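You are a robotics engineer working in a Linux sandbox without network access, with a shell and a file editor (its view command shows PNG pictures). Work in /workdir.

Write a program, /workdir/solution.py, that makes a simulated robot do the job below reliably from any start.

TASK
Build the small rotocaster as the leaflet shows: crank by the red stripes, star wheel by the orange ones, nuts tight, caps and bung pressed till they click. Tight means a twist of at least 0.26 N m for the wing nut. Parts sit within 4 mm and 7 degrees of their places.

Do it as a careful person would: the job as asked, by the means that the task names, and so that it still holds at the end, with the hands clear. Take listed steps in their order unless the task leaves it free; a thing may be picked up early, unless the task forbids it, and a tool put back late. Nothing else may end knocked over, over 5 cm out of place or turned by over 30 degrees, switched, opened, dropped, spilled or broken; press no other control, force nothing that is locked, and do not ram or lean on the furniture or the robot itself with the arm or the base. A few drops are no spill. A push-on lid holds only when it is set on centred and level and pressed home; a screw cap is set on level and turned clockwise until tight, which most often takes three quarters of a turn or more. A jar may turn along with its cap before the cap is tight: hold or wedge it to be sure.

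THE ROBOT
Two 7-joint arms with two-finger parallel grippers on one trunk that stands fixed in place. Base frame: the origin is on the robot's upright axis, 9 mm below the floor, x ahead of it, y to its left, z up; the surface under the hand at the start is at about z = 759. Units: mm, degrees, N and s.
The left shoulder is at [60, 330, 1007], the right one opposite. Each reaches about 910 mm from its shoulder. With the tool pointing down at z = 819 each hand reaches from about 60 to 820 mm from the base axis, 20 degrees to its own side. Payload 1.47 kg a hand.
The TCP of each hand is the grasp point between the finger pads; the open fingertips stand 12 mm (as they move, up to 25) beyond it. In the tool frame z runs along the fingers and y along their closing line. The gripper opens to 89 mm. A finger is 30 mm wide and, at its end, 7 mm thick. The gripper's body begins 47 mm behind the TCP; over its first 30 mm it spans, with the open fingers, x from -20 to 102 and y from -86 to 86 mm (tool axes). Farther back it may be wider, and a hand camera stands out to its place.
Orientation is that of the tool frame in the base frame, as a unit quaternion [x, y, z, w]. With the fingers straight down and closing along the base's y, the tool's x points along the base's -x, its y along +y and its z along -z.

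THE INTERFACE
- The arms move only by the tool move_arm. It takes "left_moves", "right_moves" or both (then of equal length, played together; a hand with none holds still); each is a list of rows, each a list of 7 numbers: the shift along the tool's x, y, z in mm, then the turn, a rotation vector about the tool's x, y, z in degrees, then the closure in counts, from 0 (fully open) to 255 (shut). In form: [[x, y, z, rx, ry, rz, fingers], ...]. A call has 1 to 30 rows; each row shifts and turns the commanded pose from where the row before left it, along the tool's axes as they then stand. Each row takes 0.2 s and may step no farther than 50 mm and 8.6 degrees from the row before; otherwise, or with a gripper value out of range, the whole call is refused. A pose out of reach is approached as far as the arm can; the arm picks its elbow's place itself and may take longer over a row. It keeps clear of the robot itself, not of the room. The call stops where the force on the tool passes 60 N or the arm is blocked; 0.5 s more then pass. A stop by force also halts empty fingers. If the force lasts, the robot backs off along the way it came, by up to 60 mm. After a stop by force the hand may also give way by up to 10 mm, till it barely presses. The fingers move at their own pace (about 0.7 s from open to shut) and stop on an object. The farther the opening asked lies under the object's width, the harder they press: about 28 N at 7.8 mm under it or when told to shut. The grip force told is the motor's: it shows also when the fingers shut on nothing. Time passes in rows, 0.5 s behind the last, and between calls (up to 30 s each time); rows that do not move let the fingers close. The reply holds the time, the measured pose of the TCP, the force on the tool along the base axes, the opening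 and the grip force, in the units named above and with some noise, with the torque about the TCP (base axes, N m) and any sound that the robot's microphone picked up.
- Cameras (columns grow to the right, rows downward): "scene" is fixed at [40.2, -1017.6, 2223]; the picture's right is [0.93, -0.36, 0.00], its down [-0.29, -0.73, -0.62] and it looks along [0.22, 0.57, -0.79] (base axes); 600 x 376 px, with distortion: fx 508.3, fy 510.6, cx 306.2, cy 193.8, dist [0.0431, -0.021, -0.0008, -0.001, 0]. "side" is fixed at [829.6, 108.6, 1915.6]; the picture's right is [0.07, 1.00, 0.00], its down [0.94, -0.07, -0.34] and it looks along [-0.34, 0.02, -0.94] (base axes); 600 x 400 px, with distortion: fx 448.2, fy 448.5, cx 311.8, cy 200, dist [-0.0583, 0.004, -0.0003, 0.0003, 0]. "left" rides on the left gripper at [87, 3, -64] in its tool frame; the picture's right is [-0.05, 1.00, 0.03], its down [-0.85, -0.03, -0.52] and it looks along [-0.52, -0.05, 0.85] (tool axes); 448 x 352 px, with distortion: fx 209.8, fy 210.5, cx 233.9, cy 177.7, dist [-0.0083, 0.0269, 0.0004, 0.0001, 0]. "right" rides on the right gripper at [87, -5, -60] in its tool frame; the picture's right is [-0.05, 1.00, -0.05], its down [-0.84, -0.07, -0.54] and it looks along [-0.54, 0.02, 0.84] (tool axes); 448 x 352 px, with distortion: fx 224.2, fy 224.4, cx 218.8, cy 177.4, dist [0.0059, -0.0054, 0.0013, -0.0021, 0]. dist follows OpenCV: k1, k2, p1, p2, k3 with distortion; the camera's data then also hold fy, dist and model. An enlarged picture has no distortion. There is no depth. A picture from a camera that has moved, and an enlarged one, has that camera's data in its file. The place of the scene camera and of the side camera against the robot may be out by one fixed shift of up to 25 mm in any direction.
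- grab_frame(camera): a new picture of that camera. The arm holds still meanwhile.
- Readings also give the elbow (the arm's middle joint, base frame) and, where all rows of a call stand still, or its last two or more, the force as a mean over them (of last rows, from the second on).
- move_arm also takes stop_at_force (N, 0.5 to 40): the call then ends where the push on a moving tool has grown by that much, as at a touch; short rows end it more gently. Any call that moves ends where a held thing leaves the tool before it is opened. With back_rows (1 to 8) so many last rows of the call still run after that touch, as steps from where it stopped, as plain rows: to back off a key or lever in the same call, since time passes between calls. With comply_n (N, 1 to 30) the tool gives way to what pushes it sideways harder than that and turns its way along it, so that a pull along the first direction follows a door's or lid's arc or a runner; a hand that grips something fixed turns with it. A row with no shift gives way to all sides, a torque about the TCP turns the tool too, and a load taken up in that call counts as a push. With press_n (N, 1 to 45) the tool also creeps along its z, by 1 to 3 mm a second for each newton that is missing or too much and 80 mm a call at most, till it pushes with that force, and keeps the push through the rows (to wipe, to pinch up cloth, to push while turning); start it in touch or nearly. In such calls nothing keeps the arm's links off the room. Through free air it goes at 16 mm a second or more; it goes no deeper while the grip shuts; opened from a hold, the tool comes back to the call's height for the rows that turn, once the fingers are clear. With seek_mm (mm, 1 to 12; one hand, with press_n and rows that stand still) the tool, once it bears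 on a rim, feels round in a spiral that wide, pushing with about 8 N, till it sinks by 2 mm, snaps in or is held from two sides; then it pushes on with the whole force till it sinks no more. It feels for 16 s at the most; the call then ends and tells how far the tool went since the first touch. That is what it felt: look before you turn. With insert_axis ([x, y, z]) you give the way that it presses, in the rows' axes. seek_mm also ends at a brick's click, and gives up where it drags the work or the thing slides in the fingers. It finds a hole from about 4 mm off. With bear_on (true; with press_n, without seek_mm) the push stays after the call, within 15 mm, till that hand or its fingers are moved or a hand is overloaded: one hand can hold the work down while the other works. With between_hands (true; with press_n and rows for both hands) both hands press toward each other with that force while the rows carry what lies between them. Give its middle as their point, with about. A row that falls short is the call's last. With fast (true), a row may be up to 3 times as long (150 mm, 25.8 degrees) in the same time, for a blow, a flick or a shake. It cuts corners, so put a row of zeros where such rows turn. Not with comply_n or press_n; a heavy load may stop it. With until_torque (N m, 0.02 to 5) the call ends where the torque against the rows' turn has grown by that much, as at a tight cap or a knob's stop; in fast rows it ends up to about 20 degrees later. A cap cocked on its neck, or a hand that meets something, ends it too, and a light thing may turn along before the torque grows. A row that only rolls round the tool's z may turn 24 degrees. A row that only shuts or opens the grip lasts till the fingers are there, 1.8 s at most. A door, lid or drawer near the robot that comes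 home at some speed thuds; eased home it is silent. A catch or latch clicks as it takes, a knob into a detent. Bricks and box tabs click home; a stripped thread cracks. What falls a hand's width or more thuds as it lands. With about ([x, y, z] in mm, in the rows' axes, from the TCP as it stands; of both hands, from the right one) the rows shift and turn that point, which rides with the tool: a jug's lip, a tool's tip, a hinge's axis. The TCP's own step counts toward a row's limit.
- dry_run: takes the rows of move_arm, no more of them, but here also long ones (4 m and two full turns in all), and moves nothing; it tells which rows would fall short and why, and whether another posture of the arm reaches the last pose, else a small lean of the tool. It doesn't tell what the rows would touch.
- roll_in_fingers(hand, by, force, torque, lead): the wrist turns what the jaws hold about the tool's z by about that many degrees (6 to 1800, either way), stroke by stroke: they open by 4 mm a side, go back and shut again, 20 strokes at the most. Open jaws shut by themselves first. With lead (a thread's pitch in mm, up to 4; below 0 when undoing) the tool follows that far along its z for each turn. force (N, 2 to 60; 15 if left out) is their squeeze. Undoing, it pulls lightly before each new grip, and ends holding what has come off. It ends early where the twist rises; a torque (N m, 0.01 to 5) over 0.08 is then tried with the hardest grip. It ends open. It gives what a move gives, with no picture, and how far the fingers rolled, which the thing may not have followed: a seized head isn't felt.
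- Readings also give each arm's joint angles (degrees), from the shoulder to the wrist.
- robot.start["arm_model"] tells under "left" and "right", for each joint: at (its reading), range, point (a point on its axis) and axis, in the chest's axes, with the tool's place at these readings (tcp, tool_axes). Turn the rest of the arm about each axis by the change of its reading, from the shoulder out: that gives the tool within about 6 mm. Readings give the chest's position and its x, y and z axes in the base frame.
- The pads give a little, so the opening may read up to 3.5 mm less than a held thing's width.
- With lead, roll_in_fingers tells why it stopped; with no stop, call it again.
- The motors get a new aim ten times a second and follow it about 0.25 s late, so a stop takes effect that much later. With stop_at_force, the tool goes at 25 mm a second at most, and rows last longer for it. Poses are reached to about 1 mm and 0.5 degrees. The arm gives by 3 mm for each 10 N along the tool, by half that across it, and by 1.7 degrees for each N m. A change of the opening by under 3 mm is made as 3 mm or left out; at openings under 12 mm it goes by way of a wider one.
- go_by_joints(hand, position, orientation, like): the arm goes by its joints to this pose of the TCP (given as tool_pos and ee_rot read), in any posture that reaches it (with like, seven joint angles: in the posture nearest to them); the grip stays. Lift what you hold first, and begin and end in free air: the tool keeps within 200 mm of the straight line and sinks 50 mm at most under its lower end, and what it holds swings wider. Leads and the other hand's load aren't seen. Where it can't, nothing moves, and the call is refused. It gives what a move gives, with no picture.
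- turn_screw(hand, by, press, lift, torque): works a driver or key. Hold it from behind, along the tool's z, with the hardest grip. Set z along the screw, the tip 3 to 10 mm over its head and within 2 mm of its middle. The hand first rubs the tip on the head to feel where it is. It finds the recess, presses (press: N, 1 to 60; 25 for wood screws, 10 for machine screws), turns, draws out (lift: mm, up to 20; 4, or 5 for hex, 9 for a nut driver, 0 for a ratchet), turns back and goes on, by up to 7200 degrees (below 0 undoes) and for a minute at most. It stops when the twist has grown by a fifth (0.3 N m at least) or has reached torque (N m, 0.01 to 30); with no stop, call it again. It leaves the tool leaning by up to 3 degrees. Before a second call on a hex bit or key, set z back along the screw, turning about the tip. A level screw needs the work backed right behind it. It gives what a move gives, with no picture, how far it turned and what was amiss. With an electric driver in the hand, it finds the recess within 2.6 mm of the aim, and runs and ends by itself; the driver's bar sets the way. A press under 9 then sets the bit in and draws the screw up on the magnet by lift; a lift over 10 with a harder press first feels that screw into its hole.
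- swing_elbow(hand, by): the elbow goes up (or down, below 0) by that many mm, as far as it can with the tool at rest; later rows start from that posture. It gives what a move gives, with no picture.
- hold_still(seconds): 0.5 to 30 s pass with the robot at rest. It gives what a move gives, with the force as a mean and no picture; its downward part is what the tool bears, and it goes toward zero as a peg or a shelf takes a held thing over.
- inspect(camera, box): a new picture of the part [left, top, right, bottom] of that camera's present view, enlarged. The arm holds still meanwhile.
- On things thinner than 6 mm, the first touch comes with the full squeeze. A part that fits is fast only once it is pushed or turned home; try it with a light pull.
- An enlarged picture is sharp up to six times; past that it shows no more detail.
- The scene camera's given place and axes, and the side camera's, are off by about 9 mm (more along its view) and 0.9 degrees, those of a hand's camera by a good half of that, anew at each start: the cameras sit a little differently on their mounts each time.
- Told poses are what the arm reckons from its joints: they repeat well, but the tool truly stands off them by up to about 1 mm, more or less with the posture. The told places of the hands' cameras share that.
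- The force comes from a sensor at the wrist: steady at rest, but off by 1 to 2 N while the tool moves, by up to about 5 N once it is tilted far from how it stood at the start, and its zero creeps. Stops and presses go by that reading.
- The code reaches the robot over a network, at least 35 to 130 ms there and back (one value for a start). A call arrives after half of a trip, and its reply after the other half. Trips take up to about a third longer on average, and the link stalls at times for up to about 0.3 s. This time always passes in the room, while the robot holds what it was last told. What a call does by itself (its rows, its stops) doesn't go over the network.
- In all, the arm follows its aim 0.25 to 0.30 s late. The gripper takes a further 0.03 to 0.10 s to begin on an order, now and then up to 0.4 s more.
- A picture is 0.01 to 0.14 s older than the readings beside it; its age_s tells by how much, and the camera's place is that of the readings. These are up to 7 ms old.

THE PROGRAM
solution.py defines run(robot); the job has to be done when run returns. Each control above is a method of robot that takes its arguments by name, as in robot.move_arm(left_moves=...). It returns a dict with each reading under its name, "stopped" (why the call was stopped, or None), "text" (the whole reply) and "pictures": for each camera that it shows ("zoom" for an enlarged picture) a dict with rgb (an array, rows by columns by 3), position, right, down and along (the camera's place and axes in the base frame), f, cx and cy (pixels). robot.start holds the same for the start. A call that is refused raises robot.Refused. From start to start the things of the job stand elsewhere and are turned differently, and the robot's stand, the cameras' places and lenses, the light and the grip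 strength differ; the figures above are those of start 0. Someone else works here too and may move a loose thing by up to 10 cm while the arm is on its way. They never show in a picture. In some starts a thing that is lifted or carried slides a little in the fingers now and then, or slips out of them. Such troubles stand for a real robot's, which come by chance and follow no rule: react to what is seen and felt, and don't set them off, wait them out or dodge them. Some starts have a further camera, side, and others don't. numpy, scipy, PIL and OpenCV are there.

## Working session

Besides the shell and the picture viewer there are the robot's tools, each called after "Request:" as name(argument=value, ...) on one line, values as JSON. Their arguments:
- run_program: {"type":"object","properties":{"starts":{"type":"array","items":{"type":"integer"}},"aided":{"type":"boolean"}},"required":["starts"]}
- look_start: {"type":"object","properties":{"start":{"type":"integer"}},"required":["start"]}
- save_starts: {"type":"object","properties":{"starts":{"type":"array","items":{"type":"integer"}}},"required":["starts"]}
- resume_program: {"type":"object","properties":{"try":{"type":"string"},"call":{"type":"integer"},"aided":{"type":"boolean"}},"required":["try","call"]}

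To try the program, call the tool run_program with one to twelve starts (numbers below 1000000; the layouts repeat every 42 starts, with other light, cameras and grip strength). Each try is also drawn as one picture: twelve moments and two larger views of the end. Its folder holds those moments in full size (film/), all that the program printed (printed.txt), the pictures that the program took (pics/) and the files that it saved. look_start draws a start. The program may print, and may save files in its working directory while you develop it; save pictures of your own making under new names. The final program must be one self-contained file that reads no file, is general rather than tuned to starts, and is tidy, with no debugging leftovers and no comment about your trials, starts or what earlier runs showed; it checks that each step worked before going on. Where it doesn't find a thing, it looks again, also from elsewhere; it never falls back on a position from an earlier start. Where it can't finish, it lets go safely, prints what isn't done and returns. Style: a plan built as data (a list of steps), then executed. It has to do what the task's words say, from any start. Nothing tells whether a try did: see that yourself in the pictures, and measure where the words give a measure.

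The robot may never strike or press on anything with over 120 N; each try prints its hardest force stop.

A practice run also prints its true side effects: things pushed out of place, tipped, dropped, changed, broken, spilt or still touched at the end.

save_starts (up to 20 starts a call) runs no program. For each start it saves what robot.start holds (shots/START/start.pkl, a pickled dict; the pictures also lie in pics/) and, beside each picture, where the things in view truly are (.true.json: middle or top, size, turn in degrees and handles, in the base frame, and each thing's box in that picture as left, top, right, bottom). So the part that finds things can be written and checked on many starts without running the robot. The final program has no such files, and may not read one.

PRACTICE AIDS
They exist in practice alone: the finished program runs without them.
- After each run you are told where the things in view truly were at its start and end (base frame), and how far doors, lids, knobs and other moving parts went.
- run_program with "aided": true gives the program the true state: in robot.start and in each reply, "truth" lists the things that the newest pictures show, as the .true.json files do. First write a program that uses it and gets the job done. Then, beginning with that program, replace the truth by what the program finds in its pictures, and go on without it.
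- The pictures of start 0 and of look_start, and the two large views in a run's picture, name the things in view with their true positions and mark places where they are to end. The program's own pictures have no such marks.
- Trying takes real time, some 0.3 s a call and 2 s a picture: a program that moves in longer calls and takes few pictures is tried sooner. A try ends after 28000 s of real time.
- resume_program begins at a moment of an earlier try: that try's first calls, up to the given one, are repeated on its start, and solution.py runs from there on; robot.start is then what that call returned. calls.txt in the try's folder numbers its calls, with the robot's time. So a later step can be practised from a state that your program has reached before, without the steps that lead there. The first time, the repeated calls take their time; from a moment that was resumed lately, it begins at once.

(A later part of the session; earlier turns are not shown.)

View /tmp/s.png

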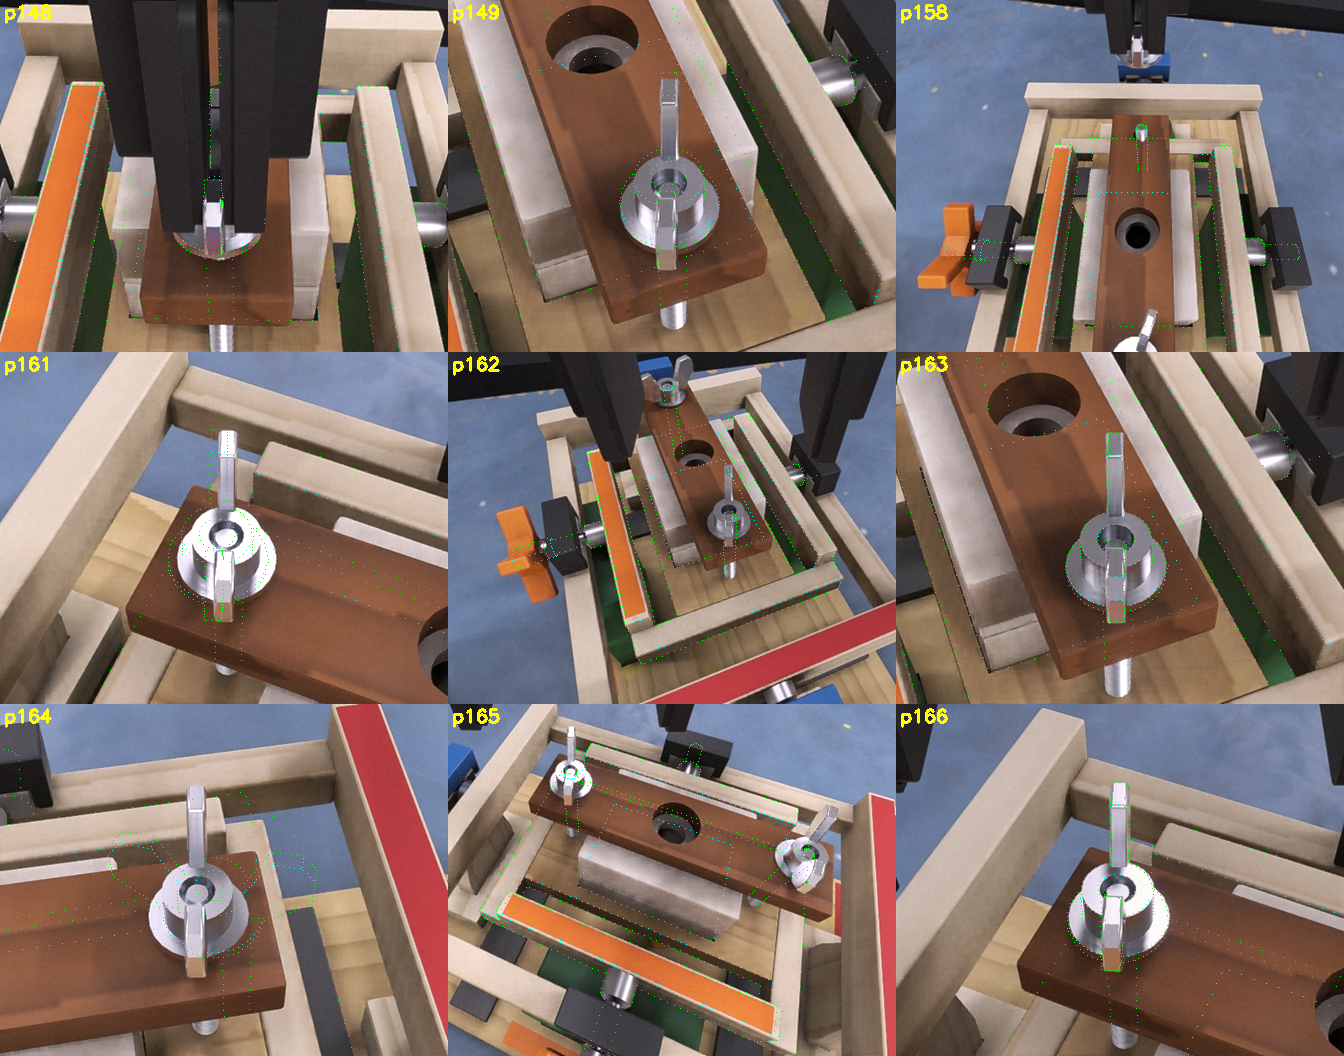

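```bash
cd /workdir; cat src/e_bench.py src/g_planning.py
```

```text
# ---------------------------------------------------------------------------
# The bench: what stands on it, and how to get about without touching it
# ---------------------------------------------------------------------------

CELL, CORNER, CELLS = 5, np.array([-100, -1000]), (280, 400)
USUAL_TABLE = 750
FOREARM = 110  # the room that the forearm needs round its axis
SLIDE = 30  # how far a load may slide down in the fingers unnoticed


def cells(points):
    return tuple(np.clip((points[:, :2] - CORNER) / CELL + 0.5, 0, np.array(CELLS) - 1).astype(int).T)


def cell_points(z):
    return np.dstack([*(np.indices(CELLS) * CELL + CORNER[:, None, None]), np.full(CELLS, z)])


@functools.lru_cache(maxsize=None)
def hand_points(gap):
    """Points at most 45 mm apart throughout the hand."""
    return np.vstack([list(itertools.product(*[np.linspace(a, b, int((b - a) / 45) + 2) for a, b in extents.T]))
                      for extents in hand_boxes(gap)])


class Thing:
    def __init__(self, name, shape, T):
        self.name, self.shape, self.pose = name, shape, T
        self.astray = False  # it has left its pose, and must be searched for
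        self.examined = False  # its pose was worked out from several sides
        self.fast = False  # it was heard or felt to be fast in its place
        self.host, self.place = None, None  # what it is built onto, and where it belongs within that

    @property
    def middle(self):
        return carry(self.pose, self.shape.middle)

    @property
    def corners(self):
        return carry(self.pose, self.shape.vertices)


def footprint(thing, margin=0):
    """The cells under a thing's corners, as pixels of a map."""
    return np.array(cells(thing.corners + margin * unit((thing.corners - thing.middle) * [1, 1, 0]))[::-1]).T


class Obstacles:
    """The table, the robot's trunk and some things, as they stand at one moment."""

    def __init__(self, things, table):
        self.things, self.table = things, table
        self.points = np.vstack([np.zeros((1, 3))] + [carry(thing.pose, thing.shape.skin) for thing in things])

    def heights(self):
        heights = np.full(CELLS, self.table + (0 if self.things else 200), np.float32)
        heights[cell_points(0)[..., 0] < 110] = 1080
        np.maximum.at(heights, cells(self.points), self.points[:, 2])
        return cv2.dilate(heights, cv2.getStructuringElement(cv2.MORPH_ELLIPSE, (13, 13)))

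    def clearance(self, T, gap):
        """How far the hand at T keeps from everything, up to 12 mm."""
        boxes = hand_boxes(gap)
        corners = carry(T, box_corners(boxes))
        room = min(corners[:, 2].min() - self.table, 12)
        if room > 0:
            near = ((self.points > corners.min(0) - room) & (self.points < corners.max(0) + room)).all(1)
            room = min(room, box_distance(boxes, carry(inverse(T), self.points[near])))
        for thing in self.things:
            near = np.linalg.norm(corners - thing.middle, axis=1) < thing.shape.radius + room
            if room > 0 and near.any():
                room = min(room, thing.shape.outside(carry(inverse(thing.pose), corners[near])))
        return room

    def under_forearm(self, arm, T):
        """How far the things beneath stand up into the forearm's way, with the tool at T."""
        apart = self.points[self.points[:, 2] > self.table + 40][::3, None] - arm.forearm(T)
        chords = FOREARM ** 2 - (apart[..., :2] ** 2).sum(-1)
        return (apart[..., 2][chords > 0] + np.sqrt(chords[chords > 0])).max(initial=0)

    def rise(self, arm, T, points):
        """How far the tool must rise from T for these points of its frame, and the forearm, to pass over everything."""
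        points = carry(T, points)
        return max((self.heights[cells(points)] - points[:, 2]).max() + 22, self.under_forearm(arm, T))


class Bench:
    def __init__(self, robot):
        self.arms = [Arm(robot, side) for side in ("left", "right")]
        self.active, self.doubted, self.shapes = None, False, {}
        self.venture, self.mishaps = [], []  # the tool pose now aimed at, and those at which something went wrong
        self.latest = None  # the step that was done last
        self.letdowns = []  # the points at which a part seemed to lie, but didn't
        self.forget()

    def forget(self):
        """Drops all that was learnt from pictures."""
        self.things, self.placed, self.scale, self.leaflet_size = [], {}, 1.0, 1.0
        self.table, self.bare = USUAL_TABLE, np.zeros(CELLS, np.float32)
        for arm in self.arms:
            arm.adopt(arm.told_mount, np.zeros(7))

    def shape(self, name):
        scale = self.leaflet_size if name == "leaflet" else self.scale
        if (name, scale) not in self.shapes:
            self.shapes[name, scale] = Shape(SOLIDS[name], scale)
        return self.shapes[name, scale]

    def sized(self, T):
        """A pose within the nominal kit, for the kit at hand."""
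        return pose(T[:3, 3] * self.scale, T[:3, :3])

    def add(self, name, T):
        self.things.append(Thing(name, self.shape(name), T))
        return self.things[-1]

    def named(self, name):
        return [thing for thing in self.present() if thing.name == name]

    def present(self, *left_out):
        return [thing for thing in self.things if thing not in left_out and not thing.astray]

    def loose(self):
        """The parts that aren't built in."""
        return [thing for thing in self.present() if thing.name in KINDS and not thing.host]

    def screens(self, *left_out):
        return [(thing.shape, thing.pose) for thing in self.present(*left_out)]

    def obstacles(self, *left_out):
        return Obstacles(self.present(*left_out), self.table)

    def table_outline(self):
        bare = cv2.erode(np.uint8(self.bare > 0.5), np.ones((3, 3))) > 0
        return cv2.convexHull(np.float32(cell_points(0)[bare][:, :2]))

    def shun_venture(self):
        """Makes the tool pose last aimed at less likely to be chosen again."""
        self.mishaps, self.venture = self.mishaps + self.venture, []

    def shift(self, thing, T):
        """Notes that a thing, with all that is built on it, is at T."""
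        for rider in self.things:
            if rider.host is thing:
                self.shift(rider, T @ inverse(thing.pose) @ rider.pose)
        thing.pose = pose(T[:3, 3], turn(rotvec(T)))

    def unbuild(self, thing):
        """Notes that a thing is no part of the build."""
        thing.host, self.placed = None, {label: part for label, part in self.placed.items() if part is not thing}

    def bulk(self, arm, slide=0):
        """Points throughout the hand and its load, in the tool frame."""
        points = [hand_points(0), hand_points(int(max(arm.gap, arm.wanted_gap)))]
        if arm.load:
            load = carry(arm.hold, arm.load.shape.skin[::3])
            points += [load, load + Z * slide, load - arm.aim[2, :3] * slide]
        return np.vstack(points)

    def over(self, arm, T, least, slide=0):
        """T, raised by at least so much, and till the hand and its load are above everything."""
        return arm.within_reach(shifted(T, Z * max(self.obstacles(arm.load).rise(arm, T, self.bulk(arm, slide)), least)))

    def route(self, arm, T, obstacles):
        """Poses that lead over everything on the way from where the hand is, and down to T."""
        path, points = arm.way_to(T), self.bulk(arm, SLIDE)
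        lifts = np.array([max(obstacles.rise(arm, P, points) + 15, 0) for P in path])
        lifts = np.minimum(np.maximum.accumulate(lifts), np.maximum.accumulate(lifts[::-1])[::-1])
        path = [arm.within_reach(shifted(P, Z * lift)) for P, lift in zip(path, lifts)]
        return [shifted(P, Z * max(obstacles.rise(arm, P, points), 0)) for P in path] + [T]

    def swing(self, arm, T, obstacles):
        """Goes to T by the joints, if their plain way there is short and clear; True if it did."""
        if arm.posture(T) is None:
            return False
        tools, points = np.array(arm.way_to(T)), self.bulk(arm, SLIDE)
        track, line = tools[:, :3, 3], np.linspace(arm.aim[:3, 3], T[:3, 3], len(tools))
        return (np.linalg.norm(track - line, axis=1).max() < 170 and track[:, 2].min() > line[:, 2].min() - 35
                and all(obstacles.rise(arm, P, points) < 10 for P in tools) and arm.rejoin(T))

    def travel(self, arm, T):
        """Takes the hand to T, a pose with free air above it, once the other arm is out of the way.

        Long stretches are gone by the joints, which keeps the elbow up.
        """
        if self.active not in (None, arm):
            self.park(self.active)
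        self.active, obstacles, raised = arm, self.obstacles(arm.load), self.over(arm, arm.aim, 0, SLIDE)
        if np.linalg.norm((raised - arm.aim)[:3, 3]) > 5 or not arm.load and abs(arm.gap - arm.wanted_gap) > 5:
            arm.move(raised)
        path = self.route(arm, T, obstacles)
        while path:
            gone = next((n for n in range(len(path), 4, -1) if self.swing(arm, path[n - 1], obstacles)), 0)
            if not gone and not arm.move(*path[:5]) and len(path) <= 5:
                raise Trouble(f"the {arm.side} arm was held up on its way")
            del path[:gone or 5]

    def park(self, arm):
        self.travel(arm, arm.parking)
        self.active = None
# ---------------------------------------------------------------------------
# Choosing the arm and the grip
# ---------------------------------------------------------------------------

# A point between the pads, the closing line, the width there, how far the fingertips may go past
# the point, and how much worse this grip is than the best.
Grip = collections.namedtuple("Grip", "point axis width deepest cost", defaults=(0,))
CAP_GRIPS = [Grip((0, 0, 11), X, 38.6, 8), Grip((0, 0, 14), Y, 14.2, 5.5, 1)]
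MOULD_GRIPS = [Grip((0, 0, 16), Y, 53.8, 11), Grip((0, 0, 16), X, 69.8, 11, 1)]
GRIPS = {
    "peg": [Grip((0, 0, 38), Y, 14, 14), Grip((0, 0, 23.6), Z, 47.2, 3.5, 6)],
    "rest": [Grip((0, 0, 102), Y, 36, 20), Grip((0, 0, 100), X, 80, 20, 4)],
    "upright": [Grip((0, 0, 125), Y, 15, 20), Grip((0, 0, 134), X, 28, 8, 2),
                Grip((0, 0, 30), X, 60, 5.5, 5), Grip((0, 0, 95), X, 46.5, 5.5, 12)],
    "outer frame": [grip for a, b in itertools.product((1, -1), repeat=2) for grip in (
        Grip((106.5 * a, 38 * b, 17), X, 14.2, 14), Grip((36 * a, 78.1 * b, 8), Y, 14, 5.5, 3))],
    "inner frame": [Grip((x, y, 17), Y, 12.1, 14) for x in (-27, 27) for y in (-52.15, 52.15)],
    "blue cap": CAP_GRIPS, "black cap": CAP_GRIPS,
    "crank": [Grip((35, -52, 0), Y, 17.8, 5.5), Grip((8, 0, 0), X, 16, 5.5, 2)],
    "star wheel": [Grip((0, 0, 17), X, 42.4, 36), Grip((0, 0, 13), Y, 14, 14, 1)],
    "lower mould": MOULD_GRIPS, "upper mould": MOULD_GRIPS,
    "batten": [Grip((0, 0, 5.5), Y, 32, 3.5), Grip((28, 0, 5.5), Y, 32, 3.5, 3), Grip((24, 12, 5), Z, 10, 5.5, 4)],
    "wing nut": [Grip((0, 0, 16), Y, 3.2, 3.5), Grip((0, 1.5, 12), X, 37.4, 3.5, 6)],
    "bung": [Grip((0, 0, 18), Y, 18, 8), Grip((0, 0, 10.6), Z, 31.2, 5.5, 6)],
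}
DEPTHS, SIDE_SHIFTS = (36, 20, 14, 11, 8, 5.5, 3.5, 1.5), (0, -6, 6, -11, 11)
MOST_LEAN, MOST_COST, RELAY_COST = 62, 45, 15
HOP = 6  # how far over the table a part may be let go when the fingers touch down first
RIGHTING = {"wing nut": 28, "batten": 55}  # tilts from which these parts drop into their usual attitude

# hold is the part's pose in the tool frame; start and goal are its poses before and after.
Transfer = collections.namedtuple("Transfer", "cost arm hold width start goal")
# The level stretch that a part comes in by, from its goal, and whether it must be held by its first
# grip, with the tool on its axis.
Arrival = collections.namedtuple("Arrival", "back coaxial", defaults=(0 * Z, False))


def alike(thing, T):
    """All poses in which the thing looks as it does at T."""
    middle = thing.shape.middle
    return [T @ pose(middle - R @ middle, R) for R in KINDS[thing.name].symmetry]


def lies_as_usual(thing):
    return any(T[2, :3] @ up > 0.95 for T in alike(thing, thing.pose) for up in KINDS[thing.name].ups)


def lean_cost(T):
    """Leaning is bad, the more so with the camera low; pads that slope can't be trusted."""
    camera, slope, along = np.moveaxis(T[..., 2, :3], -1, 0)
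    lean = np.degrees(np.arccos(np.clip(-along, -1, 1)))
    cost = (lean / 18) ** 2 + 4 * np.minimum(camera, 0) ** 2 + 40 * slope ** 2
    return np.where(lean < MOST_LEAN, cost, np.inf)


def reach_cost(obstacles, arm, T, points):
    """How awkward it is for the arm to come down to T from where these points of the tool clear everything."""
    slack = np.inf
    for P in (T, shifted(T, Z * max(obstacles.rise(arm, T, points), 50))):
        joints = arm.posture(P)
        if joints is None:
            return np.inf
        slack = min(slack, arm.slack(joints))
    return np.inf if obstacles.under_forearm(arm, T) else 0.2 * max(20 - slack, 0) + 3 * max(5 - slack, 0)


def room_cost(obstacles, T, width, back=0 * Z):
    """How tight it is for the hand at T, shut and a little open, coming from above and then from `back`."""
    room = obstacles.clearance(T, width)
    for offset in (0 * Z, back + 12 * Z, back + 35 * Z, back + 80 * Z) + (back,) * bool(back.any()):
        if room > 1.2:
            room = min(room, obstacles.clearance(shifted(T, offset), min(width + 6, FULL_GAP)))
    return max(4 - room, 0) if room > 1.2 else np.inf


def mishap_cost(bench, T):
    """Tool poses at which things keep going wrong are shunned."""
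    mishaps = sum((np.abs(twist_between(T, U)) < [20, 20, 20, 17, 17, 17]).all() for U in bench.mishaps)
    return min(2 * mishaps ** 2, 18)


def level_back(T, length):
    """The level shift that takes the tool at T backward by so much."""
    return -length * unit(T[:3, 2] * [1, 1, 0])


def easiest(bench, poses, gap, *touched, run_up=0):
    """The arm, and that one of the tool poses, which it reaches best without touching other things."""
    obstacles, best = bench.obstacles(*touched), (np.inf, None, None)
    for T, arm in itertools.product(sorted(poses, key=lean_cost), bench.arms):
        cost = lean_cost(T) + mishap_cost(bench, T) + (arm is not bench.active)
        if cost < best[0]:
            cost += reach_cost(obstacles, arm, T, hand_points(0))
        if cost < best[0]:
            cost += room_cost(obstacles, T, gap, level_back(T, run_up))
            best = min(best, (cost, arm, T), key=lambda entry: entry[0])
    if best[1] is None:
        raise Trouble("neither hand can get there")
    bench.venture = [best[2]]
    return best[1:]


def fingertips_on(thing, point, leans):
    """Tool poses that have the shut fingers' lowest edge on this point of the thing."""
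    for yaw, lean, axis in itertools.product(range(0, 360, 90), leans, (X, Y)):
        R = tool_axes(heading(thing.pose[:3, 0]) + yaw) @ turn(axis * lean)
        yield pose(point - R @ [*-np.sign(R[2, :2].round(2)) * (14, 6), tip_reach(0)], R)


def seats(bench, grip, R):
    """(cost, tool pose within the part) for each way to seat the pads at a grip; the best comes first."""
    point, reach = np.array(grip.point) * bench.scale, tip_reach(grip.width * bench.scale)
    return sorted(((0.15 * abs(aside) + 3 * np.log(grip.deepest / depth + 1) - 2,
                    pose(point + R @ [aside, 0, depth * bench.scale - reach], R))
                   for depth in DEPTHS if depth <= grip.deepest for aside in SIDE_SHIFTS), key=lambda seat: seat[0])


def orientations(grip):
    """The ways in which the tool may point at a grip, as rotations within the part."""
    for side, tilt in itertools.product((1, -1), np.arange(0, 360, 7.5)):
        y, z = side * grip.axis, turn(grip.axis * tilt) @ (X if grip.axis[2] else -Z)
        yield np.column_stack([np.cross(y, z), y, z])


def free_spots(bench, thing):
    """Roomy places on the table: a handy one for each arm, and two that both may reach."""
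    free = cv2.morphologyEx(np.uint8(bench.bare > 0.5), cv2.MORPH_CLOSE, np.ones((5, 5)))
    for other in bench.things:
        if other is not thing:
            paint(free, footprint(other), 0)
    room = cv2.distanceTransform(free, cv2.DIST_L2, 5) * CELL - 0.9 * thing.shape.radius
    points = cell_points(bench.table)
    stretch = [np.abs(np.linalg.norm((points - arm.shoulder)[..., :2], axis=-1) - 450) for arm in bench.arms]
    spots, taken = [], room < 5
    for awkward in (np.maximum(*stretch),) * 2 + tuple(stretch):
        worth = np.minimum(room, 70) - np.maximum(awkward - 60, 0) / 3 - np.linalg.norm(points - thing.middle, axis=-1) / 30
        if not taken.all():
            spots.append(points[~taken][worth[~taken].argmax()])
            taken = taken | (np.linalg.norm(points - spots[-1], axis=-1) < 60)
    return spots


def lying(thing, spots, up):
    """Poses in which the thing can be set down at the spots with this axis up."""
    shape = thing.shape
    return [pose(spot - R @ shape.middle * [1, 1, 0] - Z * (shape.vertices @ R[2]).min(), R)
            for spot in spots for R in attitudes(up, KINDS[thing.name].symmetry, 45)]


def drops(thing, T):
    """The poses in which the thing may be let go so as to end at T."""
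    tilt = RIGHTING.get(thing.name, 0) * (T[2, 2] > 0.5 and not lies_as_usual(thing))
    return [shifted(T @ pose(R=turn(X * by)), Z * (HOP + 0.4 * tilt)) for by in sorted({tilt, -tilt})]


def route_cost(route):
    return sum(transfer.cost + RELAY_COST for transfer in route) - RELAY_COST if route else np.inf


class Planner:
    """Finds ways to move one thing while all else stands still."""

    def __init__(self, bench, thing, *ignored):
        self.bench, self.thing, self.obstacles, self.known = bench, thing, bench.obstacles(thing, *ignored), {}
        self.itself = Obstacles([Thing(thing.name, thing.shape, np.eye(4))], -np.inf)

    def can_take(self):
        return bool(self.transfer([self.thing.pose], [self.thing.pose]))

    def recall(self, function, *arguments):
        key = (function, *[np.int32(a * 100 + 1e6 + 0.3).tobytes() if isinstance(a, np.ndarray) else a for a in arguments])
            self.known[key] = function(*arguments)

    def reach(self, arm, T):
        points = np.vstack([hand_points(40), Z * 25 - T[2, :3] * np.ptp(self.thing.shape.vertices[:, 2])])
        return reach_cost(self.obstacles, arm, T, points) + mishap_cost(self.bench, T)

    def best_end(self, arm, poses, grasp, seat, width, back, worst):
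        """(cost, pose) for that one of the part's poses at which the arm holds it best."""
        best, leans = (np.inf, None), lean_cost(poses @ grasp)
        for i in np.argsort(leans.round(2), kind="stable"):
            cost = leans[i]
            if cost < worst:
                cost += max(self.recall(self.reach, arm, shifted(poses[i] @ grasp, back * k)) for k in (0, 1))
            if cost < worst:
                cost += self.recall(room_cost, self.obstacles, poses[i] @ seat, width, back)
            if cost < worst:
                best, worst = (cost, poses[i]), cost - 1 - (len(poses) > 8) * 2
        return best

    def transfer(self, starts, goals, arrival=Arrival(), worst=MOST_COST, *arms):
        """The best way to bring the thing with one grip from one of the starts to one of the goals, or None."""
        ends = [np.array([U for T in poses for U in alike(self.thing, T)]) for poses in (starts, goals)]
        order, worst, best = np.argsort([len(poses) for poses in ends]), min(worst, MOST_COST), None
        options = [([lean_cost(poses @ pose(R=R)).min() for poses in ends] + [grip.cost], grip, R)
                   for grip in GRIPS[self.thing.name][:1 if arrival.coaxial else None] for R in orientations(grip)]
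        for least, grip, R in sorted(options, key=lambda option: sum(option[0])):
            width = grip.width * self.bench.scale
            ways = seats(self.bench, grip, R) if sum(least) < worst and width < FULL_GAP - 2 else []
            if arrival.coaxial:
                ways = [(cost, seat) for cost, seat in ways if np.abs(seat[:2, 2:]).max() < 0.01]
            for (seat_cost, seat), arm in itertools.product(ways, arms or self.bench.arms):
                costs, chosen = least + [seat_cost + 0.4 * (arm is not self.bench.active)], [None, None]
                if sum(costs) >= worst or self.recall(self.itself.clearance, seat, width + 3) < 1:
                    continue
                for i in order:
                    if sum(costs) < worst:
                        costs[i], chosen[i] = self.best_end(
                            arm, ends[i], ways[0][1], seat, width, arrival.back * i, worst - sum(costs) + costs[i])
                if sum(costs) < worst:
                    worst, best = sum(costs) - 0.3, Transfer(sum(costs), arm, inverse(seat), width, *chosen)
        return best

    def stops(self):
        """For each axis that may point up, the poses in which the thing can be set down on its way."""
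        kind, spots = KINDS[self.thing.name], self.recall(free_spots, self.bench, self.thing)
        return [lying(self.thing, spots, up) for up in kind.ups + kind.odd_ups * (not lies_as_usual(self.thing)) if spots]

    def direct(self, goal, arrival, worst):
        """The best route of one transfer; [] if there is none."""
        only = self.transfer([self.thing.pose], [goal], arrival, worst)
        return [only] if only else []

    def relayed(self, goal, arrival, worst):
        """A route by way of the table that ends with the best grip there is; [] if there is none."""
        best = []
        for stops, arm in itertools.product(self.stops(), self.bench.arms):
            last = worst > RELAY_COST + 3 and self.transfer(stops, [goal], arrival, worst - RELAY_COST, arm)
            if last:
                seat = inverse(last.hold)
                costs = [self.best_end(arm, np.array(alike(self.thing, T)), seat, seat, last.width, 0 * Z, MOST_COST)[0]
                         for T in stops]
                stops = [U for T, cost in zip(stops, costs) if cost < min(costs) + 5 for U in drops(self.thing, T)]
                first = stops and self.transfer([self.thing.pose], stops, Arrival(), worst - RELAY_COST - last.cost)
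                if first:
                    best, worst = [first, last], route_cost([first, last])
        return best

    def detour(self, goal, arrival, worst):
        """The first of as many transfers as it takes, found by working back from the goal; None if none do."""
        stops, goals, first = sum(self.stops(), []), [goal], None
        while goals and not first:
            onward = [self.transfer([T], goals, arrival, worst) for T in stops]
            goals, arrival = [U for T in itertools.compress(stops, onward) for U in drops(self.thing, T)], Arrival()
            stops = [T for T, leg in zip(stops, onward) if not leg]
            first = self.transfer([self.thing.pose], goals) if goals else None
        return first
```

```bash
cd /workdir; cat src/h_handling.py src/i_plan.py
```

```text
# ---------------------------------------------------------------------------
# Taking, carrying and putting in
# ---------------------------------------------------------------------------

PLAUSIBLE, SEEN, CLEARLY_SEEN = 0.25, 0.5, 0.7
OVERSHOOT = 8  # a part that goes this far beyond its place has missed it
AXLE_PLAY = 5  # a part that is pushed farther than this beyond its place on an axle slides the whole board
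LIGHT_PULL = 1.5  # N
EASY_REACH, DRAG = 600, 55
HOOK_GAP, RUN_UP, HAUL = 80, 80, 44  # the hand's opening, its level way in and its pull, for drawing the board nearer
LOOK_ALIKES = {"lower mould": "upper mould"}
# Where a part is tried, one after the other: mm along the line of sight and across it.
PECKS = [(0, 0), (0, 0), (1, 0), (-1, 0), (0, 0.9), (0, -0.9), (2, 0), (-2, 0), (1, 1), (-1, -1), (1, -1), (-1, 1)]


def sight(bench, arm, thing, spread, slack):
    """Fits a thing to a fresh close picture; returns its pose and how well the picture bears that out."""
    view = arm.look(np.vstack([thing.corners + offset for offset in slack * np.array([X, -X, Y, -Y])]), 1.1)
    marks = thing.corners if thing in bench.placed.values() else [thing.middle]
    if not view.shows(view.project(marks), 20).any():
        return thing.pose, SEEN
    screens = bench.screens(thing)
    T = fit(thing.shape, thing.pose, [view], spread, screens, slack)
    score = support(thing.shape, T, [view], screens)
    for twin in bench.named(LOOK_ALIKES.get(thing.name)) if not thing.host else ():
        if support(twin.shape, T, [view], screens) > max(score, SEEN):
            T, twin.pose = twin.pose, T
            return T, CLEARLY_SEEN
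    return T, max(score, 1.35 * merit(thing.shape, T, [view], screens))


def fit_in_hand(bench, arm, view, starts=()):
    """Finds how the load sits between the pads; False if it can't be made out.

    Where it no longer sits as it did, the starts, each a (slide down, swing) pair, are tried as well.
    """
    thing, tool, screens = arm.load, view.carrier, bench.screens(arm.load)
    pads = tool @ pose(Z * (tip_reach(arm.gap) - 6))
    thing.pose = tool @ arm.hold
    within, plain = inverse(pads) @ thing.pose, exposure(view, thing.shape, thing.pose, screens)

    def trial(slide, swing, spread, slack):
        T = nudged(pads, [0, 0, -slide, *tool[:3, 1] * swing]) @ within
        T = fit(thing.shape, T, [view], spread, screens, slack, tool[:3, :3], pads[:3, 3])
        moved, borne = twist_between(pads, T @ inverse(within)), support(thing.shape, T, [view], screens)
        oddness = (0.03 * (max(moved[2], 0) + np.log1p(np.linalg.norm(moved[:3]))) + 0.003 * np.linalg.norm(moved[3:])
                   + 0.004 * slack + 0.3 * max(plain - exposure(view, thing.shape, T, screens), 0))
        hidden = concealed(view, thing.shape, T, screens)
        accounted = 0.7 * explained(view, thing.shape, T, hidden) + 0.3 * explained(view, thing.shape, T, hidden, thing.pose)
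        return (borne * accounted ** 0.5 - oddness if borne > SEEN else -1), T

    trials = [trial(0, 0, [0.8, 0.5, 0.4, 0.2, 0.5, 0.2], 2)]
    for slide, swing in starts:
        if max(score for score, _ in trials) < (0.85 if slide < 10 and not swing else 0.7):
            trials.append(trial(slide, swing, [0.9 + slide / 8, 0.5, 2.5, 0.4, 4.5, 0.4], 6.5))
        if max(score for score, _ in trials) < 0.6 and slide < 10:
            trials.append(trial(slide, swing, [1.5, 1, 2.5, 3, 4.5, 2], 8))
    score, T = max(trials, key=lambda entry: entry[0])
    if score > PLAUSIBLE:
        thing.pose, arm.hold = T, inverse(tool) @ T
    return score > PLAUSIBLE


def check_hold(bench, arm):
    corners = carry(arm.tool @ arm.hold, arm.load.shape.vertices)
    view = arm.look(np.vstack([corners, corners - 15 * Z]), 1.3)
    return fit_in_hand(bench, arm, view, itertools.product(range(0, 45, 5), (0, -12, 12, -25, 25)))


def opening(bench, T, width):
    """The widest useful gap with which the hand has room on its way down to T."""
    obstacles = bench.obstacles()

    def worth(gap):
        room = min(obstacles.clearance(shifted(T, Z * up), gap) for up in (0, 15, 35))
        return room + 0.01 * gap if room > 0.5 else -gap

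    return max((min(width + extra, FULL_GAP) for extra in (20, 14, 9, 6)), key=worth)


def withdraw(bench, arm):
    arm.move(shifted(arm.aim, Z * 20), stride=8)
    arm.move(arm.within_reach(shifted(arm.aim, Z * 20)), bench.over(arm, arm.aim, 35))


def take(bench, thing, transfer):
    """Grips a thing; False if it turns out to lie so that the transfer must be planned anew."""
    arm, grasp = transfer.arm, transfer.start @ inverse(transfer.hold)
    bench.venture = [grasp]
    arm.set_gap(transfer.width + 30)
    bench.travel(arm, bench.over(arm, grasp, 50))
    T, score = sight(bench, arm, thing, on_table(4), 7)
    if score < (SEEN if thing.examined else CLEARLY_SEEN):
        if score > 0.8 * SEEN and not thing.examined and examine(bench, thing) > CREDIBLE:
            return False
        thing.astray = True
        raise Trouble(f"the {thing.name} isn't where it was")
    moved = np.abs(carry(T, thing.shape.vertices) - thing.corners).max()
    grasp, thing.pose = T @ inverse(thing.pose) @ grasp, T
    if moved > 6 or bench.obstacles(thing).clearance(grasp, min(transfer.width + 6, FULL_GAP)) < 0.3:
        return False
    arm.set_gap(opening(bench, grasp, transfer.width))
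    fingertips = carry(grasp, box_corners(hand_boxes(transfer.width)[:2]))[:, 2].min()
    arm.settle(shifted(grasp, Z * (thing.corners[:, 2].max() + 8 - fingertips)), Z * 20, -Z)
    arm.tare()
    if arm.advance(-Z, arm.aim[2, 3] - grasp[2, 3], 5, 3):
        if arm.tool[2, 3] - grasp[2, 3] > 2.5:
            raise Trouble(f"the fingers met something on their way round the {thing.name}")
        arm.move(shifted(arm.aim, Z * (1 + tip_reach(transfer.width) - tip_reach(arm.gap))))
    arm.grip(0)
    if not max(transfer.width - 4.5, 1.5) < arm.gap < transfer.width + 2:
        thing.astray, thing.examined = arm.gap < 1.5, False
        arm.grip(opening(bench, arm.tool, max(arm.gap, transfer.width)))
        raise Trouble(f"the fingers missed the {thing.name}")
    arm.hold = shifted(transfer.hold, carry(inverse(arm.tool), grasp[:3, 3]) * [1, 0, 1])
    arm.load, arm.held_gap = thing, arm.gap
    bench.venture = [transfer.goal @ inverse(transfer.hold)]
    return True


def touch(bench, thing, poses):
    """Sets the shut fingers down on a thing, in the easiest of these tool poses; returns that arm."""
    arm, T = easiest(bench, poses, 0, thing)
    arm.set_gap(0)
    bench.travel(arm, bench.over(arm, T, 20))
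    arm.grip(0)
    arm.settle(shifted(T, Z * 8), Z * 20, -Z)
    arm.tare()
    arm.advance(-Z, 13, 4, 1.5)
    return arm


def drag_free(bench, thing):
    """Drags a part with the fingertips away from whatever it lies too close to."""
    skin, obstacles = carry(thing.pose, thing.shape.skin), bench.obstacles(thing)

    def crowding(shift):
        return sum(np.exp(-other.shape.outside(carry(inverse(other.pose), skin + shift * share)) / 15)
                   for other in obstacles.things for share in (0.25, 0.5, 1))

    shift = min((turn(Z * a) @ X * DRAG for a in range(0, 360, 15)), key=crowding)
    top = min(skin, key=lambda point: np.linalg.norm(point - thing.middle) - 10 * point[2])
    poses = fingertips_on(thing, top, range(-60, 61, 15))
    arm = touch(bench, thing, [T for T in poses if obstacles.clearance(shifted(T, shift), 0) > 1])
    arm.press(-Z, 4, [shifted(arm.aim, shift)])
    thing.pose = shifted(thing.pose, shift)
    arm.ease(-Z)


def draw_out(arm, way, depth):
    """Draws the load back out of its place, unless a light pull shows that it is fast there."""
    start = arm.aim
    arm.move(shifted(start, -4 * way), stride=2)
    arm.load.fast = arm.force @ way > LIGHT_PULL
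    arm.move(start if arm.load.fast else shifted(start, -way * (depth + 5)), stride=4)


def let_go(bench, arm):
    """Opens and withdraws the hand, and makes sure that its load has neither come along nor fallen."""
    thing, arm.load, arm.heard = arm.load, None, ""
    thing.pose, thing.examined = arm.tool @ arm.hold, False
    gap = opening(bench, arm.tool, arm.gap + 1)
    arm.grip(gap)
    withdraw(bench, arm)
    if all(arm.grip(0) > 1.5 for _ in range(2)):
        arm.load, arm.held_gap = thing, arm.gap
    thing.astray = not arm.load and "thud" in arm.heard
    if arm.load or thing.astray:
        bench.unbuild(thing)
        raise Trouble(f"the {thing.name} didn't stay where it was let go")
    arm.grip(gap)


def set_down(bench, arm, T):
    """Sets the load down on the table, in the pose T or below it."""
    thing = arm.load
    bench.travel(arm, bench.over(arm, T @ inverse(arm.hold), 25, SLIDE))
    sure = check_hold(bench, arm)
    poised = shifted(T @ inverse(arm.hold), Z * 6)
    arm.move(bench.over(arm, poised, 15))
    arm.advance(-Z, arm.aim[2, 3] - poised[2, 3], 3)
    arm.advance(-Z, HOP + 12, 2.5, 1.2)
    let_go(bench, arm)
    thing.pose = shifted(T, (thing.pose - T)[:3, 3] * [1, 1, 0])
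    thing.pose[2, 3] += bench.table - thing.corners[:, 2].min()
    thing.astray = not sure


def put_aside(bench, arm):
    """Sets the load down at a free spot, however it sits in the hand."""
    thing, kind, seat = arm.load, KINDS[arm.load.name], inverse(arm.hold)
    planner, spots = Planner(bench, thing), free_spots(bench, thing)
    for hop, up in itertools.product((HOP, 3 * HOP), kind.ups + kind.odd_ups):
        poses = [shifted(U, Z * hop) for T in lying(thing, spots, up) for U in alike(thing, T)]
        cost, T = planner.best_end(arm, np.reshape(poses, (-1, 4, 4)), seat, seat, arm.gap, 0 * Z, MOST_COST)
        if cost < np.inf:
            return set_down(bench, arm, T)
    raise Trouble(f"there is no room to set the {thing.name} down")


def arrival_for(bench, step):
    back = bench.placed[step.host].pose[:3, :3] @ step.way * [-1, -1, 0] * (step.depth + 8) * (step.way[2] == 0)
    return Arrival(back, step.part == "wing nut")


def next_transfer(bench, step, parts):
    """That one of the parts which is easiest to bring to its place, its next transfer, and whether that is its last."""
    planners = [planner for planner in (Planner(bench, part) for part in parts) if planner.can_take()]
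    goal, arrival, route, thing = goal_of(bench, step), arrival_for(bench, step), [], None
    for find, good_enough in ((Planner.direct, 0), (Planner.relayed, 30)):
        for planner in planners if route_cost(route) > good_enough else ():
            better = find(planner, goal, arrival, route_cost(route))
            route, thing = (better, planner.thing) if better else (route, thing)
    if route:
        return thing, route[0], len(route) == 1
    for worst, planner in itertools.product((MOST_COST / 2, MOST_COST), planners):
        first = planner.detour(goal, arrival, worst)
        if first:
            return planner.thing, first, False
    return None, None, False


def goal_of(bench, step):
    return bench.placed[step.host].pose @ bench.sized(step.at)


def parts_at(bench, step):
    """The parts that were put in at the step's place."""
    return [part for part in bench.named(step.part)
            if part.place is not None and np.linalg.norm((part.pose - goal_of(bench, step))[:3, 3]) < 25]


def misfits_at(bench, step):
    return [part for part in parts_at(bench, step) if not part.host]


def fetch(bench, step):
    """Gets the step's part into a hand, gripped so that it can be put in; returns that transfer."""
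    host = bench.placed[step.host]
    for _ in range(8):
        loose, misfits = [part for part in bench.named(step.part) if not part.host], misfits_at(bench, step)
        thing, transfer, last = next_transfer(bench, step, misfits or loose)
        if not transfer:
            for part in misfits or loose:
                part.astray = True
                if part.examined and not misfits and part.corners[:, 2].min() < bench.table + 30:
                    drag_free(bench, part)
            raise Trouble(f"no {step.part} lies so that it can be taken")
        arm = transfer.arm
        if take(bench, thing, transfer):
            if misfits and step.finish != "set":
                draw_out(arm, host.pose[:3, :3] @ step.way, step.depth)
            if not thing.fast:
                arm.move(shifted(arm.aim, Z * 30), stride=10)
            if thing.fast or last:
                return transfer
            set_down(bench, arm, transfer.goal)
            bench.shun_venture()
            if not lies_as_usual(thing):
                thing.astray = examine(bench, thing) < CREDIBLE
    raise Trouble(f"no good grip on the {step.part} was found")


def find_host(bench, arm, host):
    """Finds just where the host stands; a poor sighting will do only if the whole build was looked at lately."""
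    board, start = bench.placed["board"], arm.aim
    wary, board.examined = not board.examined, False
    least = SEEN * (1.15 if wary else 0.8)
    T, score = sight(bench, arm, host, on_table(3, 1), 8)
    if score < least:
        arm.move(bench.over(arm, shifted(start, start[:3, 0] * 35), 55))
        T, score = max((T, score), sight(bench, arm, host, on_table(3, 1), 8), key=lambda entry: entry[1])
        arm.move(start)
    if score >= least:
        bench.shift(host, T)
    displaced = host.host and (np.abs(offset_from_place(host, host.host.pose)) > np.repeat([6, 3], 3)).any()
    if score < least or wary and displaced:
        bench.doubted = True
        raise Trouble(f"the {host.name} isn't where it was")


def beyond_reach(bench, step):
    """Whether the step's place is so far off that no hand holds the part there with ease."""
    goal = goal_of(bench, step)
    planner = Planner(bench, Thing(step.part, bench.shape(step.part), goal), *bench.loose(), *parts_at(bench, step))
    return (all(np.linalg.norm((goal[:3, 3] - arm.shoulder)[:2]) > EASY_REACH for arm in bench.arms)
            and not planner.transfer([goal], [goal], arrival_for(bench, step), 20))


def move_aside(bench, thing):
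    """Takes a loose part to a roomy place on the table."""
    planner = Planner(bench, thing)
    stops = sum(planner.stops(), [])
    transfer = stops and planner.transfer([thing.pose], stops)
    if transfer and take(bench, thing, transfer):
        transfer.arm.move(shifted(transfer.arm.aim, Z * 30), stride=10)
        set_down(bench, transfer.arm, transfer.goal)


def hooks(bench, end):
    """Tool poses that have one finger behind the socket at this end of the board, and room to pull."""
    loose = Obstacles([thing for thing in bench.present(bench.placed["board"]) if not thing.host], bench.table)
    for side, lean in itertools.product((1, -1), (56, 60)):
        R = turn(-Z * 90 * side) @ tool_axes(0, -Y * lean)
        tips = np.array([111.3, 32 * side, 25]) * bench.scale + [HOOK_GAP / 2 - 5, 0, 17]
        T = end @ pose(tips - R[:, 2] * tip_reach(HOOK_GAP), R)
        if loose.clearance(shifted(T, end[:3, 0] * HAUL), HOOK_GAP) > 2:
            yield T


def draw_nearer(bench):
    """Slides the board lengthwise toward the robot, with all that is built on it."""
    board = bench.placed["board"]
    end = board.pose @ pose(R=turn(Z * 180 * (board.pose[0, 0] > 0)))
    hauled = inverse(shifted(board.pose, end[:3, 0] * HAUL))
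    for thing in bench.loose():
        if board.shape.outside(carry(hauled, thing.corners)) < 12:
            move_aside(bench, thing)
    arm, T = easiest(bench, hooks(bench, end), HOOK_GAP, run_up=RUN_UP)
    way, back, seat = end[:3, 0], level_back(T, RUN_UP), inverse(board.pose) @ T
    arm.set_gap(HOOK_GAP)
    bench.travel(arm, bench.over(arm, shifted(T, back), 40))
    find_host(bench, arm, board)
    start = shifted(board.pose @ seat, back)
    arm.settle(start, Z * 15, unit(back))
    if arm.advance(-unit(back), RUN_UP, 5):
        arm.move(start, stride=10)
        raise Trouble("the finger met something on its way behind the socket")
    hooked, bench.doubted = arm.aim, True
    arm.advance(way, HAUL, 30)
    gone = (arm.aim - hooked)[:3, 3] - 6 * way
    bench.shift(board, shifted(board.pose, gone))
    arm.move(shifted(hooked, gone), shifted(start, gone), stride=8)


def host_in(bench, views, host, place):
    """The host's pose as the views show it, truest near this place within it."""
    tilt = np.clip(12 / host.shape.radius, 0.05, 0.3)
    return fit(host.shape, host.pose, views, [1, 1, 0.5, tilt, tilt, 0.3], bench.screens(host), 3,
               pivot=(host.pose @ place)[:3, 3])


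def line_up(bench, arm, step, place, starts):
    """Looks at the load and its host together; returns the tool pose that puts the one in its place."""
    host, skin = bench.placed[step.host], arm.load.shape.skin
    ahead = carry(place, skin) @ step.way
    leading = skin[ahead > ahead.max() - 28]
    mouth = carry(host.pose @ shifted(place, -step.way * step.depth), leading)
    around = mouth.mean(0) + 25 * np.vstack([np.eye(3), -np.eye(3)])
    view = arm.look(np.vstack([carry(arm.tool @ arm.hold, leading), mouth, around]), 1.5)
    if not fit_in_hand(bench, arm, view, starts) and starts:
        raise Trouble(f"the {arm.load.name} has shifted in the fingers")
    return host_in(bench, [view], host, place) @ place @ inverse(arm.hold)


def feel_in(arm, home, way, force):
    """Eases the load along `way` toward the tool pose `home`; returns how far short of that it ends."""
    def short():
        return (home - arm.tool)[:3, 3] @ way

    before = np.inf
    for _ in range(8):
        touched = arm.advance(way, max(short(), -1) + 3, 3, 1.5)
        before = min(before, short())
        if touched or way[2] > -0.5:
            arm.press(way, force)
            if before - short() < 0.6 or short() < 0.5:
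                break
            before = short()
        elif short() < -OVERSHOOT:
            break
        arm.ease(way)
    return short()


def sweep(arm):
    """Moves a cap to and fro, so that its legs push an axle that lies on a prong back into the fork."""
    start = shifted(arm.aim, Z * 1.5)
    arm.move(start, stride=2)
    for side in (1, -1):
        arm.advance(side * arm.load.pose[:3, 0], 10, 4, 1.5)
        arm.move(start, stride=2)


def insert(bench, step, transfer):
    """Brings the load into its place, and keeps hold of it; returns that place, within the host."""
    arm, host, thing = transfer.arm, bench.placed[step.host], transfer.arm.load
    place, depth, finish = inverse(host.pose) @ transfer.goal, step.depth * bench.scale, FINISHES[step.finish]
    proud = max(finish.proud, min(depth / 4, 3.5))

    def poised():
        return host.pose @ shifted(place, -step.way * (depth + 5)) @ inverse(arm.hold)

    bench.travel(arm, bench.over(arm, poised(), 25, SLIDE))
    if not check_hold(bench, arm):
        raise Trouble(f"the {thing.name} can't be made out in the hand")
    find_host(bench, arm, host)
    way, home = host.pose[:3, :3] @ step.way, host.pose @ place @ inverse(arm.hold)
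    if arm.posture(poised()) is None or bench.obstacles(thing).clearance(shifted(home, Z), arm.gap) < 0.1:
        raise Trouble(f"the {thing.name} has shifted too far in the fingers")
    arm.move(bench.over(arm, poised(), 15))
    arm.move(shifted(poised(), Z * (arm.aim - poised())[2, 3]))
    if all(arm.advance(-Z, (arm.aim - poised())[2, 3], 4) for _ in range(2)):
        raise Trouble(f"the {thing.name} met something on its way down")
    for hand in bench.arms:
        hand.heard = ""
    arm.tare()
    for count, (along, across) in enumerate(PECKS):
        home = line_up(bench, arm, step, place, [(0, 0), (5, 0)])
        aside = unit(np.cross(way, thing.middle - (arm.tool @ arm.mount)[:3, 3]))
        home = shifted(home, along * np.cross(aside, way) + across * aside)
        arm.settle(shifted(home, -way * (depth + 3)), arm.hold[:3, 3], way)
        short = feel_in(arm, home, way, finish.nudge)
        if step.way[2] == 0 and short < -AXLE_PLAY and arm.force @ way < -2:
            board, slid, short = bench.placed["board"], -way * (short + AXLE_PLAY), -AXLE_PLAY
            bench.shift(board, shifted(board.pose, slid))
        if short > -OVERSHOOT:
            arm.ease(way)
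        if -OVERSHOOT < short < proud:
            miss = twist_between(line_up(bench, arm, step, place, []) @ arm.hold, thing.pose)
            if -miss[:3] @ way < proud + 1.5:
                return place
        if step.finish == "click" and short > depth - 1.5 and count % 4 == 2:
            sweep(arm)
        arm.move(shifted(arm.aim, -way * (depth + 8 - min(short, depth))), stride=4)
        if short < -OVERSHOOT:
            break
    bench.doubted = True
    raise Trouble(f"the {thing.name} won't go in")


def put_in(bench, step):
    transfer = fetch(bench, step)
    thing = transfer.arm.load
    if not thing.fast:
        thing.place = insert(bench, step, transfer)
    thing.host, bench.placed[step.label] = bench.placed[step.host], thing
# ---------------------------------------------------------------------------
# The build, in the leaflet's order
# ---------------------------------------------------------------------------

# A part goes to the pose `at` within its host. It goes in along `way` (in the host's axes), and first
# meets the host `depth` mm short of its place. `finish` tells how it is made fast, and `play` how far
# it is free to shift in its place along the host's axes.
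Step = collections.namedtuple("Step", "label part host at depth finish play way", defaults=("set", (0.5, 0.5, 0), -Z))
ACROSS = turn(Z * 90)
ALONG_X, ALONG_Y, LOOSE = (3, 0.5, 0), (0.5, 3, 0), (1.5, 1.5, 0)
ATTEMPTS = 10


def make_plan(upright_cap, frame_cap):
    crank = Step("crank", "crank", "outer frame", pose((143, 0, 18)), 18, "push", ALONG_X, -X)
    star_wheel = Step("star wheel", "star wheel", "inner frame", pose((0, -98, 18)), 18, "push", ALONG_Y, Y)
    first_nut = Step("first wing nut", "wing nut", "inner frame", pose((50.2, 0, 59.6)), 9, "run down", LOOSE)
    second_nut = Step("second wing nut", "wing nut", "inner frame", pose((-50.2, 0, 59.6)), 9, "touch down", LOOSE)
    return [
        Step("peg", "peg", "board", pose((22, 0, 7)), 14),
        Step("orange-side rest", "rest", "board", pose((0, -68.1, 9)), 12),
        Step("plain-side rest", "rest", "board", pose((0, 68.1, 9)), 12),
        Step("red-side upright", "upright", "board", pose((130.1, 0, 9), ACROSS), 34),
        Step("plain-side upright", "upright", "board", pose((-130.1, 0, 9), ACROSS), 34),
        Step("outer frame", "outer frame", "board", pose((0, 0, 127.8)), 12, "set", ALONG_X),
        Step("inner frame", "inner frame", "outer frame", pose(), 12, "set", ALONG_Y),
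        Step("red-side upright's cap", upright_cap, "red-side upright", pose((0, 0, 134.5)), 7.5, "click", ALONG_Y),
        Step("plain-side upright's cap", upright_cap, "plain-side upright", pose((0, 0, 134.5)), 7.5, "click", ALONG_Y),
        Step("orange-side frame cap", frame_cap, "outer frame", pose((0, -78.1, 14.8)), 8, "click", ALONG_Y),
        Step("plain-side frame cap", frame_cap, "outer frame", pose((0, 78.1, 14.8)), 8, "click", ALONG_Y),
        crank,
        star_wheel,
        Step("lower mould", "lower mould", "inner frame", pose((0, 0, 6)), 8),
        Step("upper mould", "upper mould", "lower mould", pose((0, 0, 21.8)), 6),
        Step("batten", "batten", "inner frame", pose((0, 0, 49.6)), 19),
        first_nut,
        second_nut,
        first_nut._replace(finish="tighten"),
        second_nut._replace(finish="tighten"),
        first_nut._replace(finish="tighten"),
        Step("bung", "bung", "upper mould", pose((0, 0, 23.8)), 11, "plug"),
        crank._replace(finish="reseat"),
        star_wheel._replace(finish="reseat"),
    ]


def recover(bench):
    """After trouble, brings the working hand into free air, empty."""
    arm = bench.active
    if arm:
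        withdraw(bench, arm)
        if arm.load:
            put_aside(bench, arm)


def catch_up(bench, step):
    """Finds again whatever is no longer where it was."""
    if bench.doubted:
        find_build(bench)
        bench.doubted = False
        if bench.latest and bench.latest.label == step.host and not misfits_at(bench, step):
            check(bench, bench.latest)
    for thing in [thing for thing in bench.things if thing.astray]:
        bench.things.remove(thing)
        bench.letdowns.append(thing.middle)
        search(bench, thing.name, near=thing.middle)
    if step.label not in bench.placed and all(part.host for part in bench.named(step.part)):
        search(bench, step.part)


def carry_out(bench, step):
    """Does one step, trying afresh after trouble; True if it is done."""
    for attempt in range(ATTEMPTS):
        try:
            if attempt:
                recover(bench)
            if step.host not in bench.placed and not carry_out(bench, bench.latest):
                break
            catch_up(bench, step)
            if beyond_reach(bench, step):
                draw_nearer(bench)
                continue
            if step.label not in bench.placed:
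                put_in(bench, step)
            FINISHES[step.finish].action(bench, step)
            bench.latest = step
            return True
        except Trouble as trouble:
            print(f"{step.label}: {trouble}")
            bench.shun_venture()
    return False


def stand_back(bench):
    """Leaves the hands empty and out of the way; a load that can't be put aside is set down on the spot."""
    for last_try in (False, False, True):
        arm = bench.active
        with contextlib.suppress(Trouble):
            if arm and arm.load and last_try:
                arm.advance(-Z, arm.aim[2, 3] - bench.table, 3)
                let_go(bench, arm)
            if arm:
                recover(bench)
                bench.park(arm)


def run(robot):
    bench, undone = Bench(robot), None
    try:
        survey(bench)
        undone = make_plan(*read_leaflet(bench))
        while undone and carry_out(bench, undone[0]):
            del undone[0]
    except Trouble as trouble:
        print(trouble)
    stand_back(bench)
    if undone is None:
        print("Not done: nothing is built.")
    else:
        print("Not done: " + ", ".join(dict.fromkeys(step.label for step in undone)) if undone else "The rotocaster is built.")
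```

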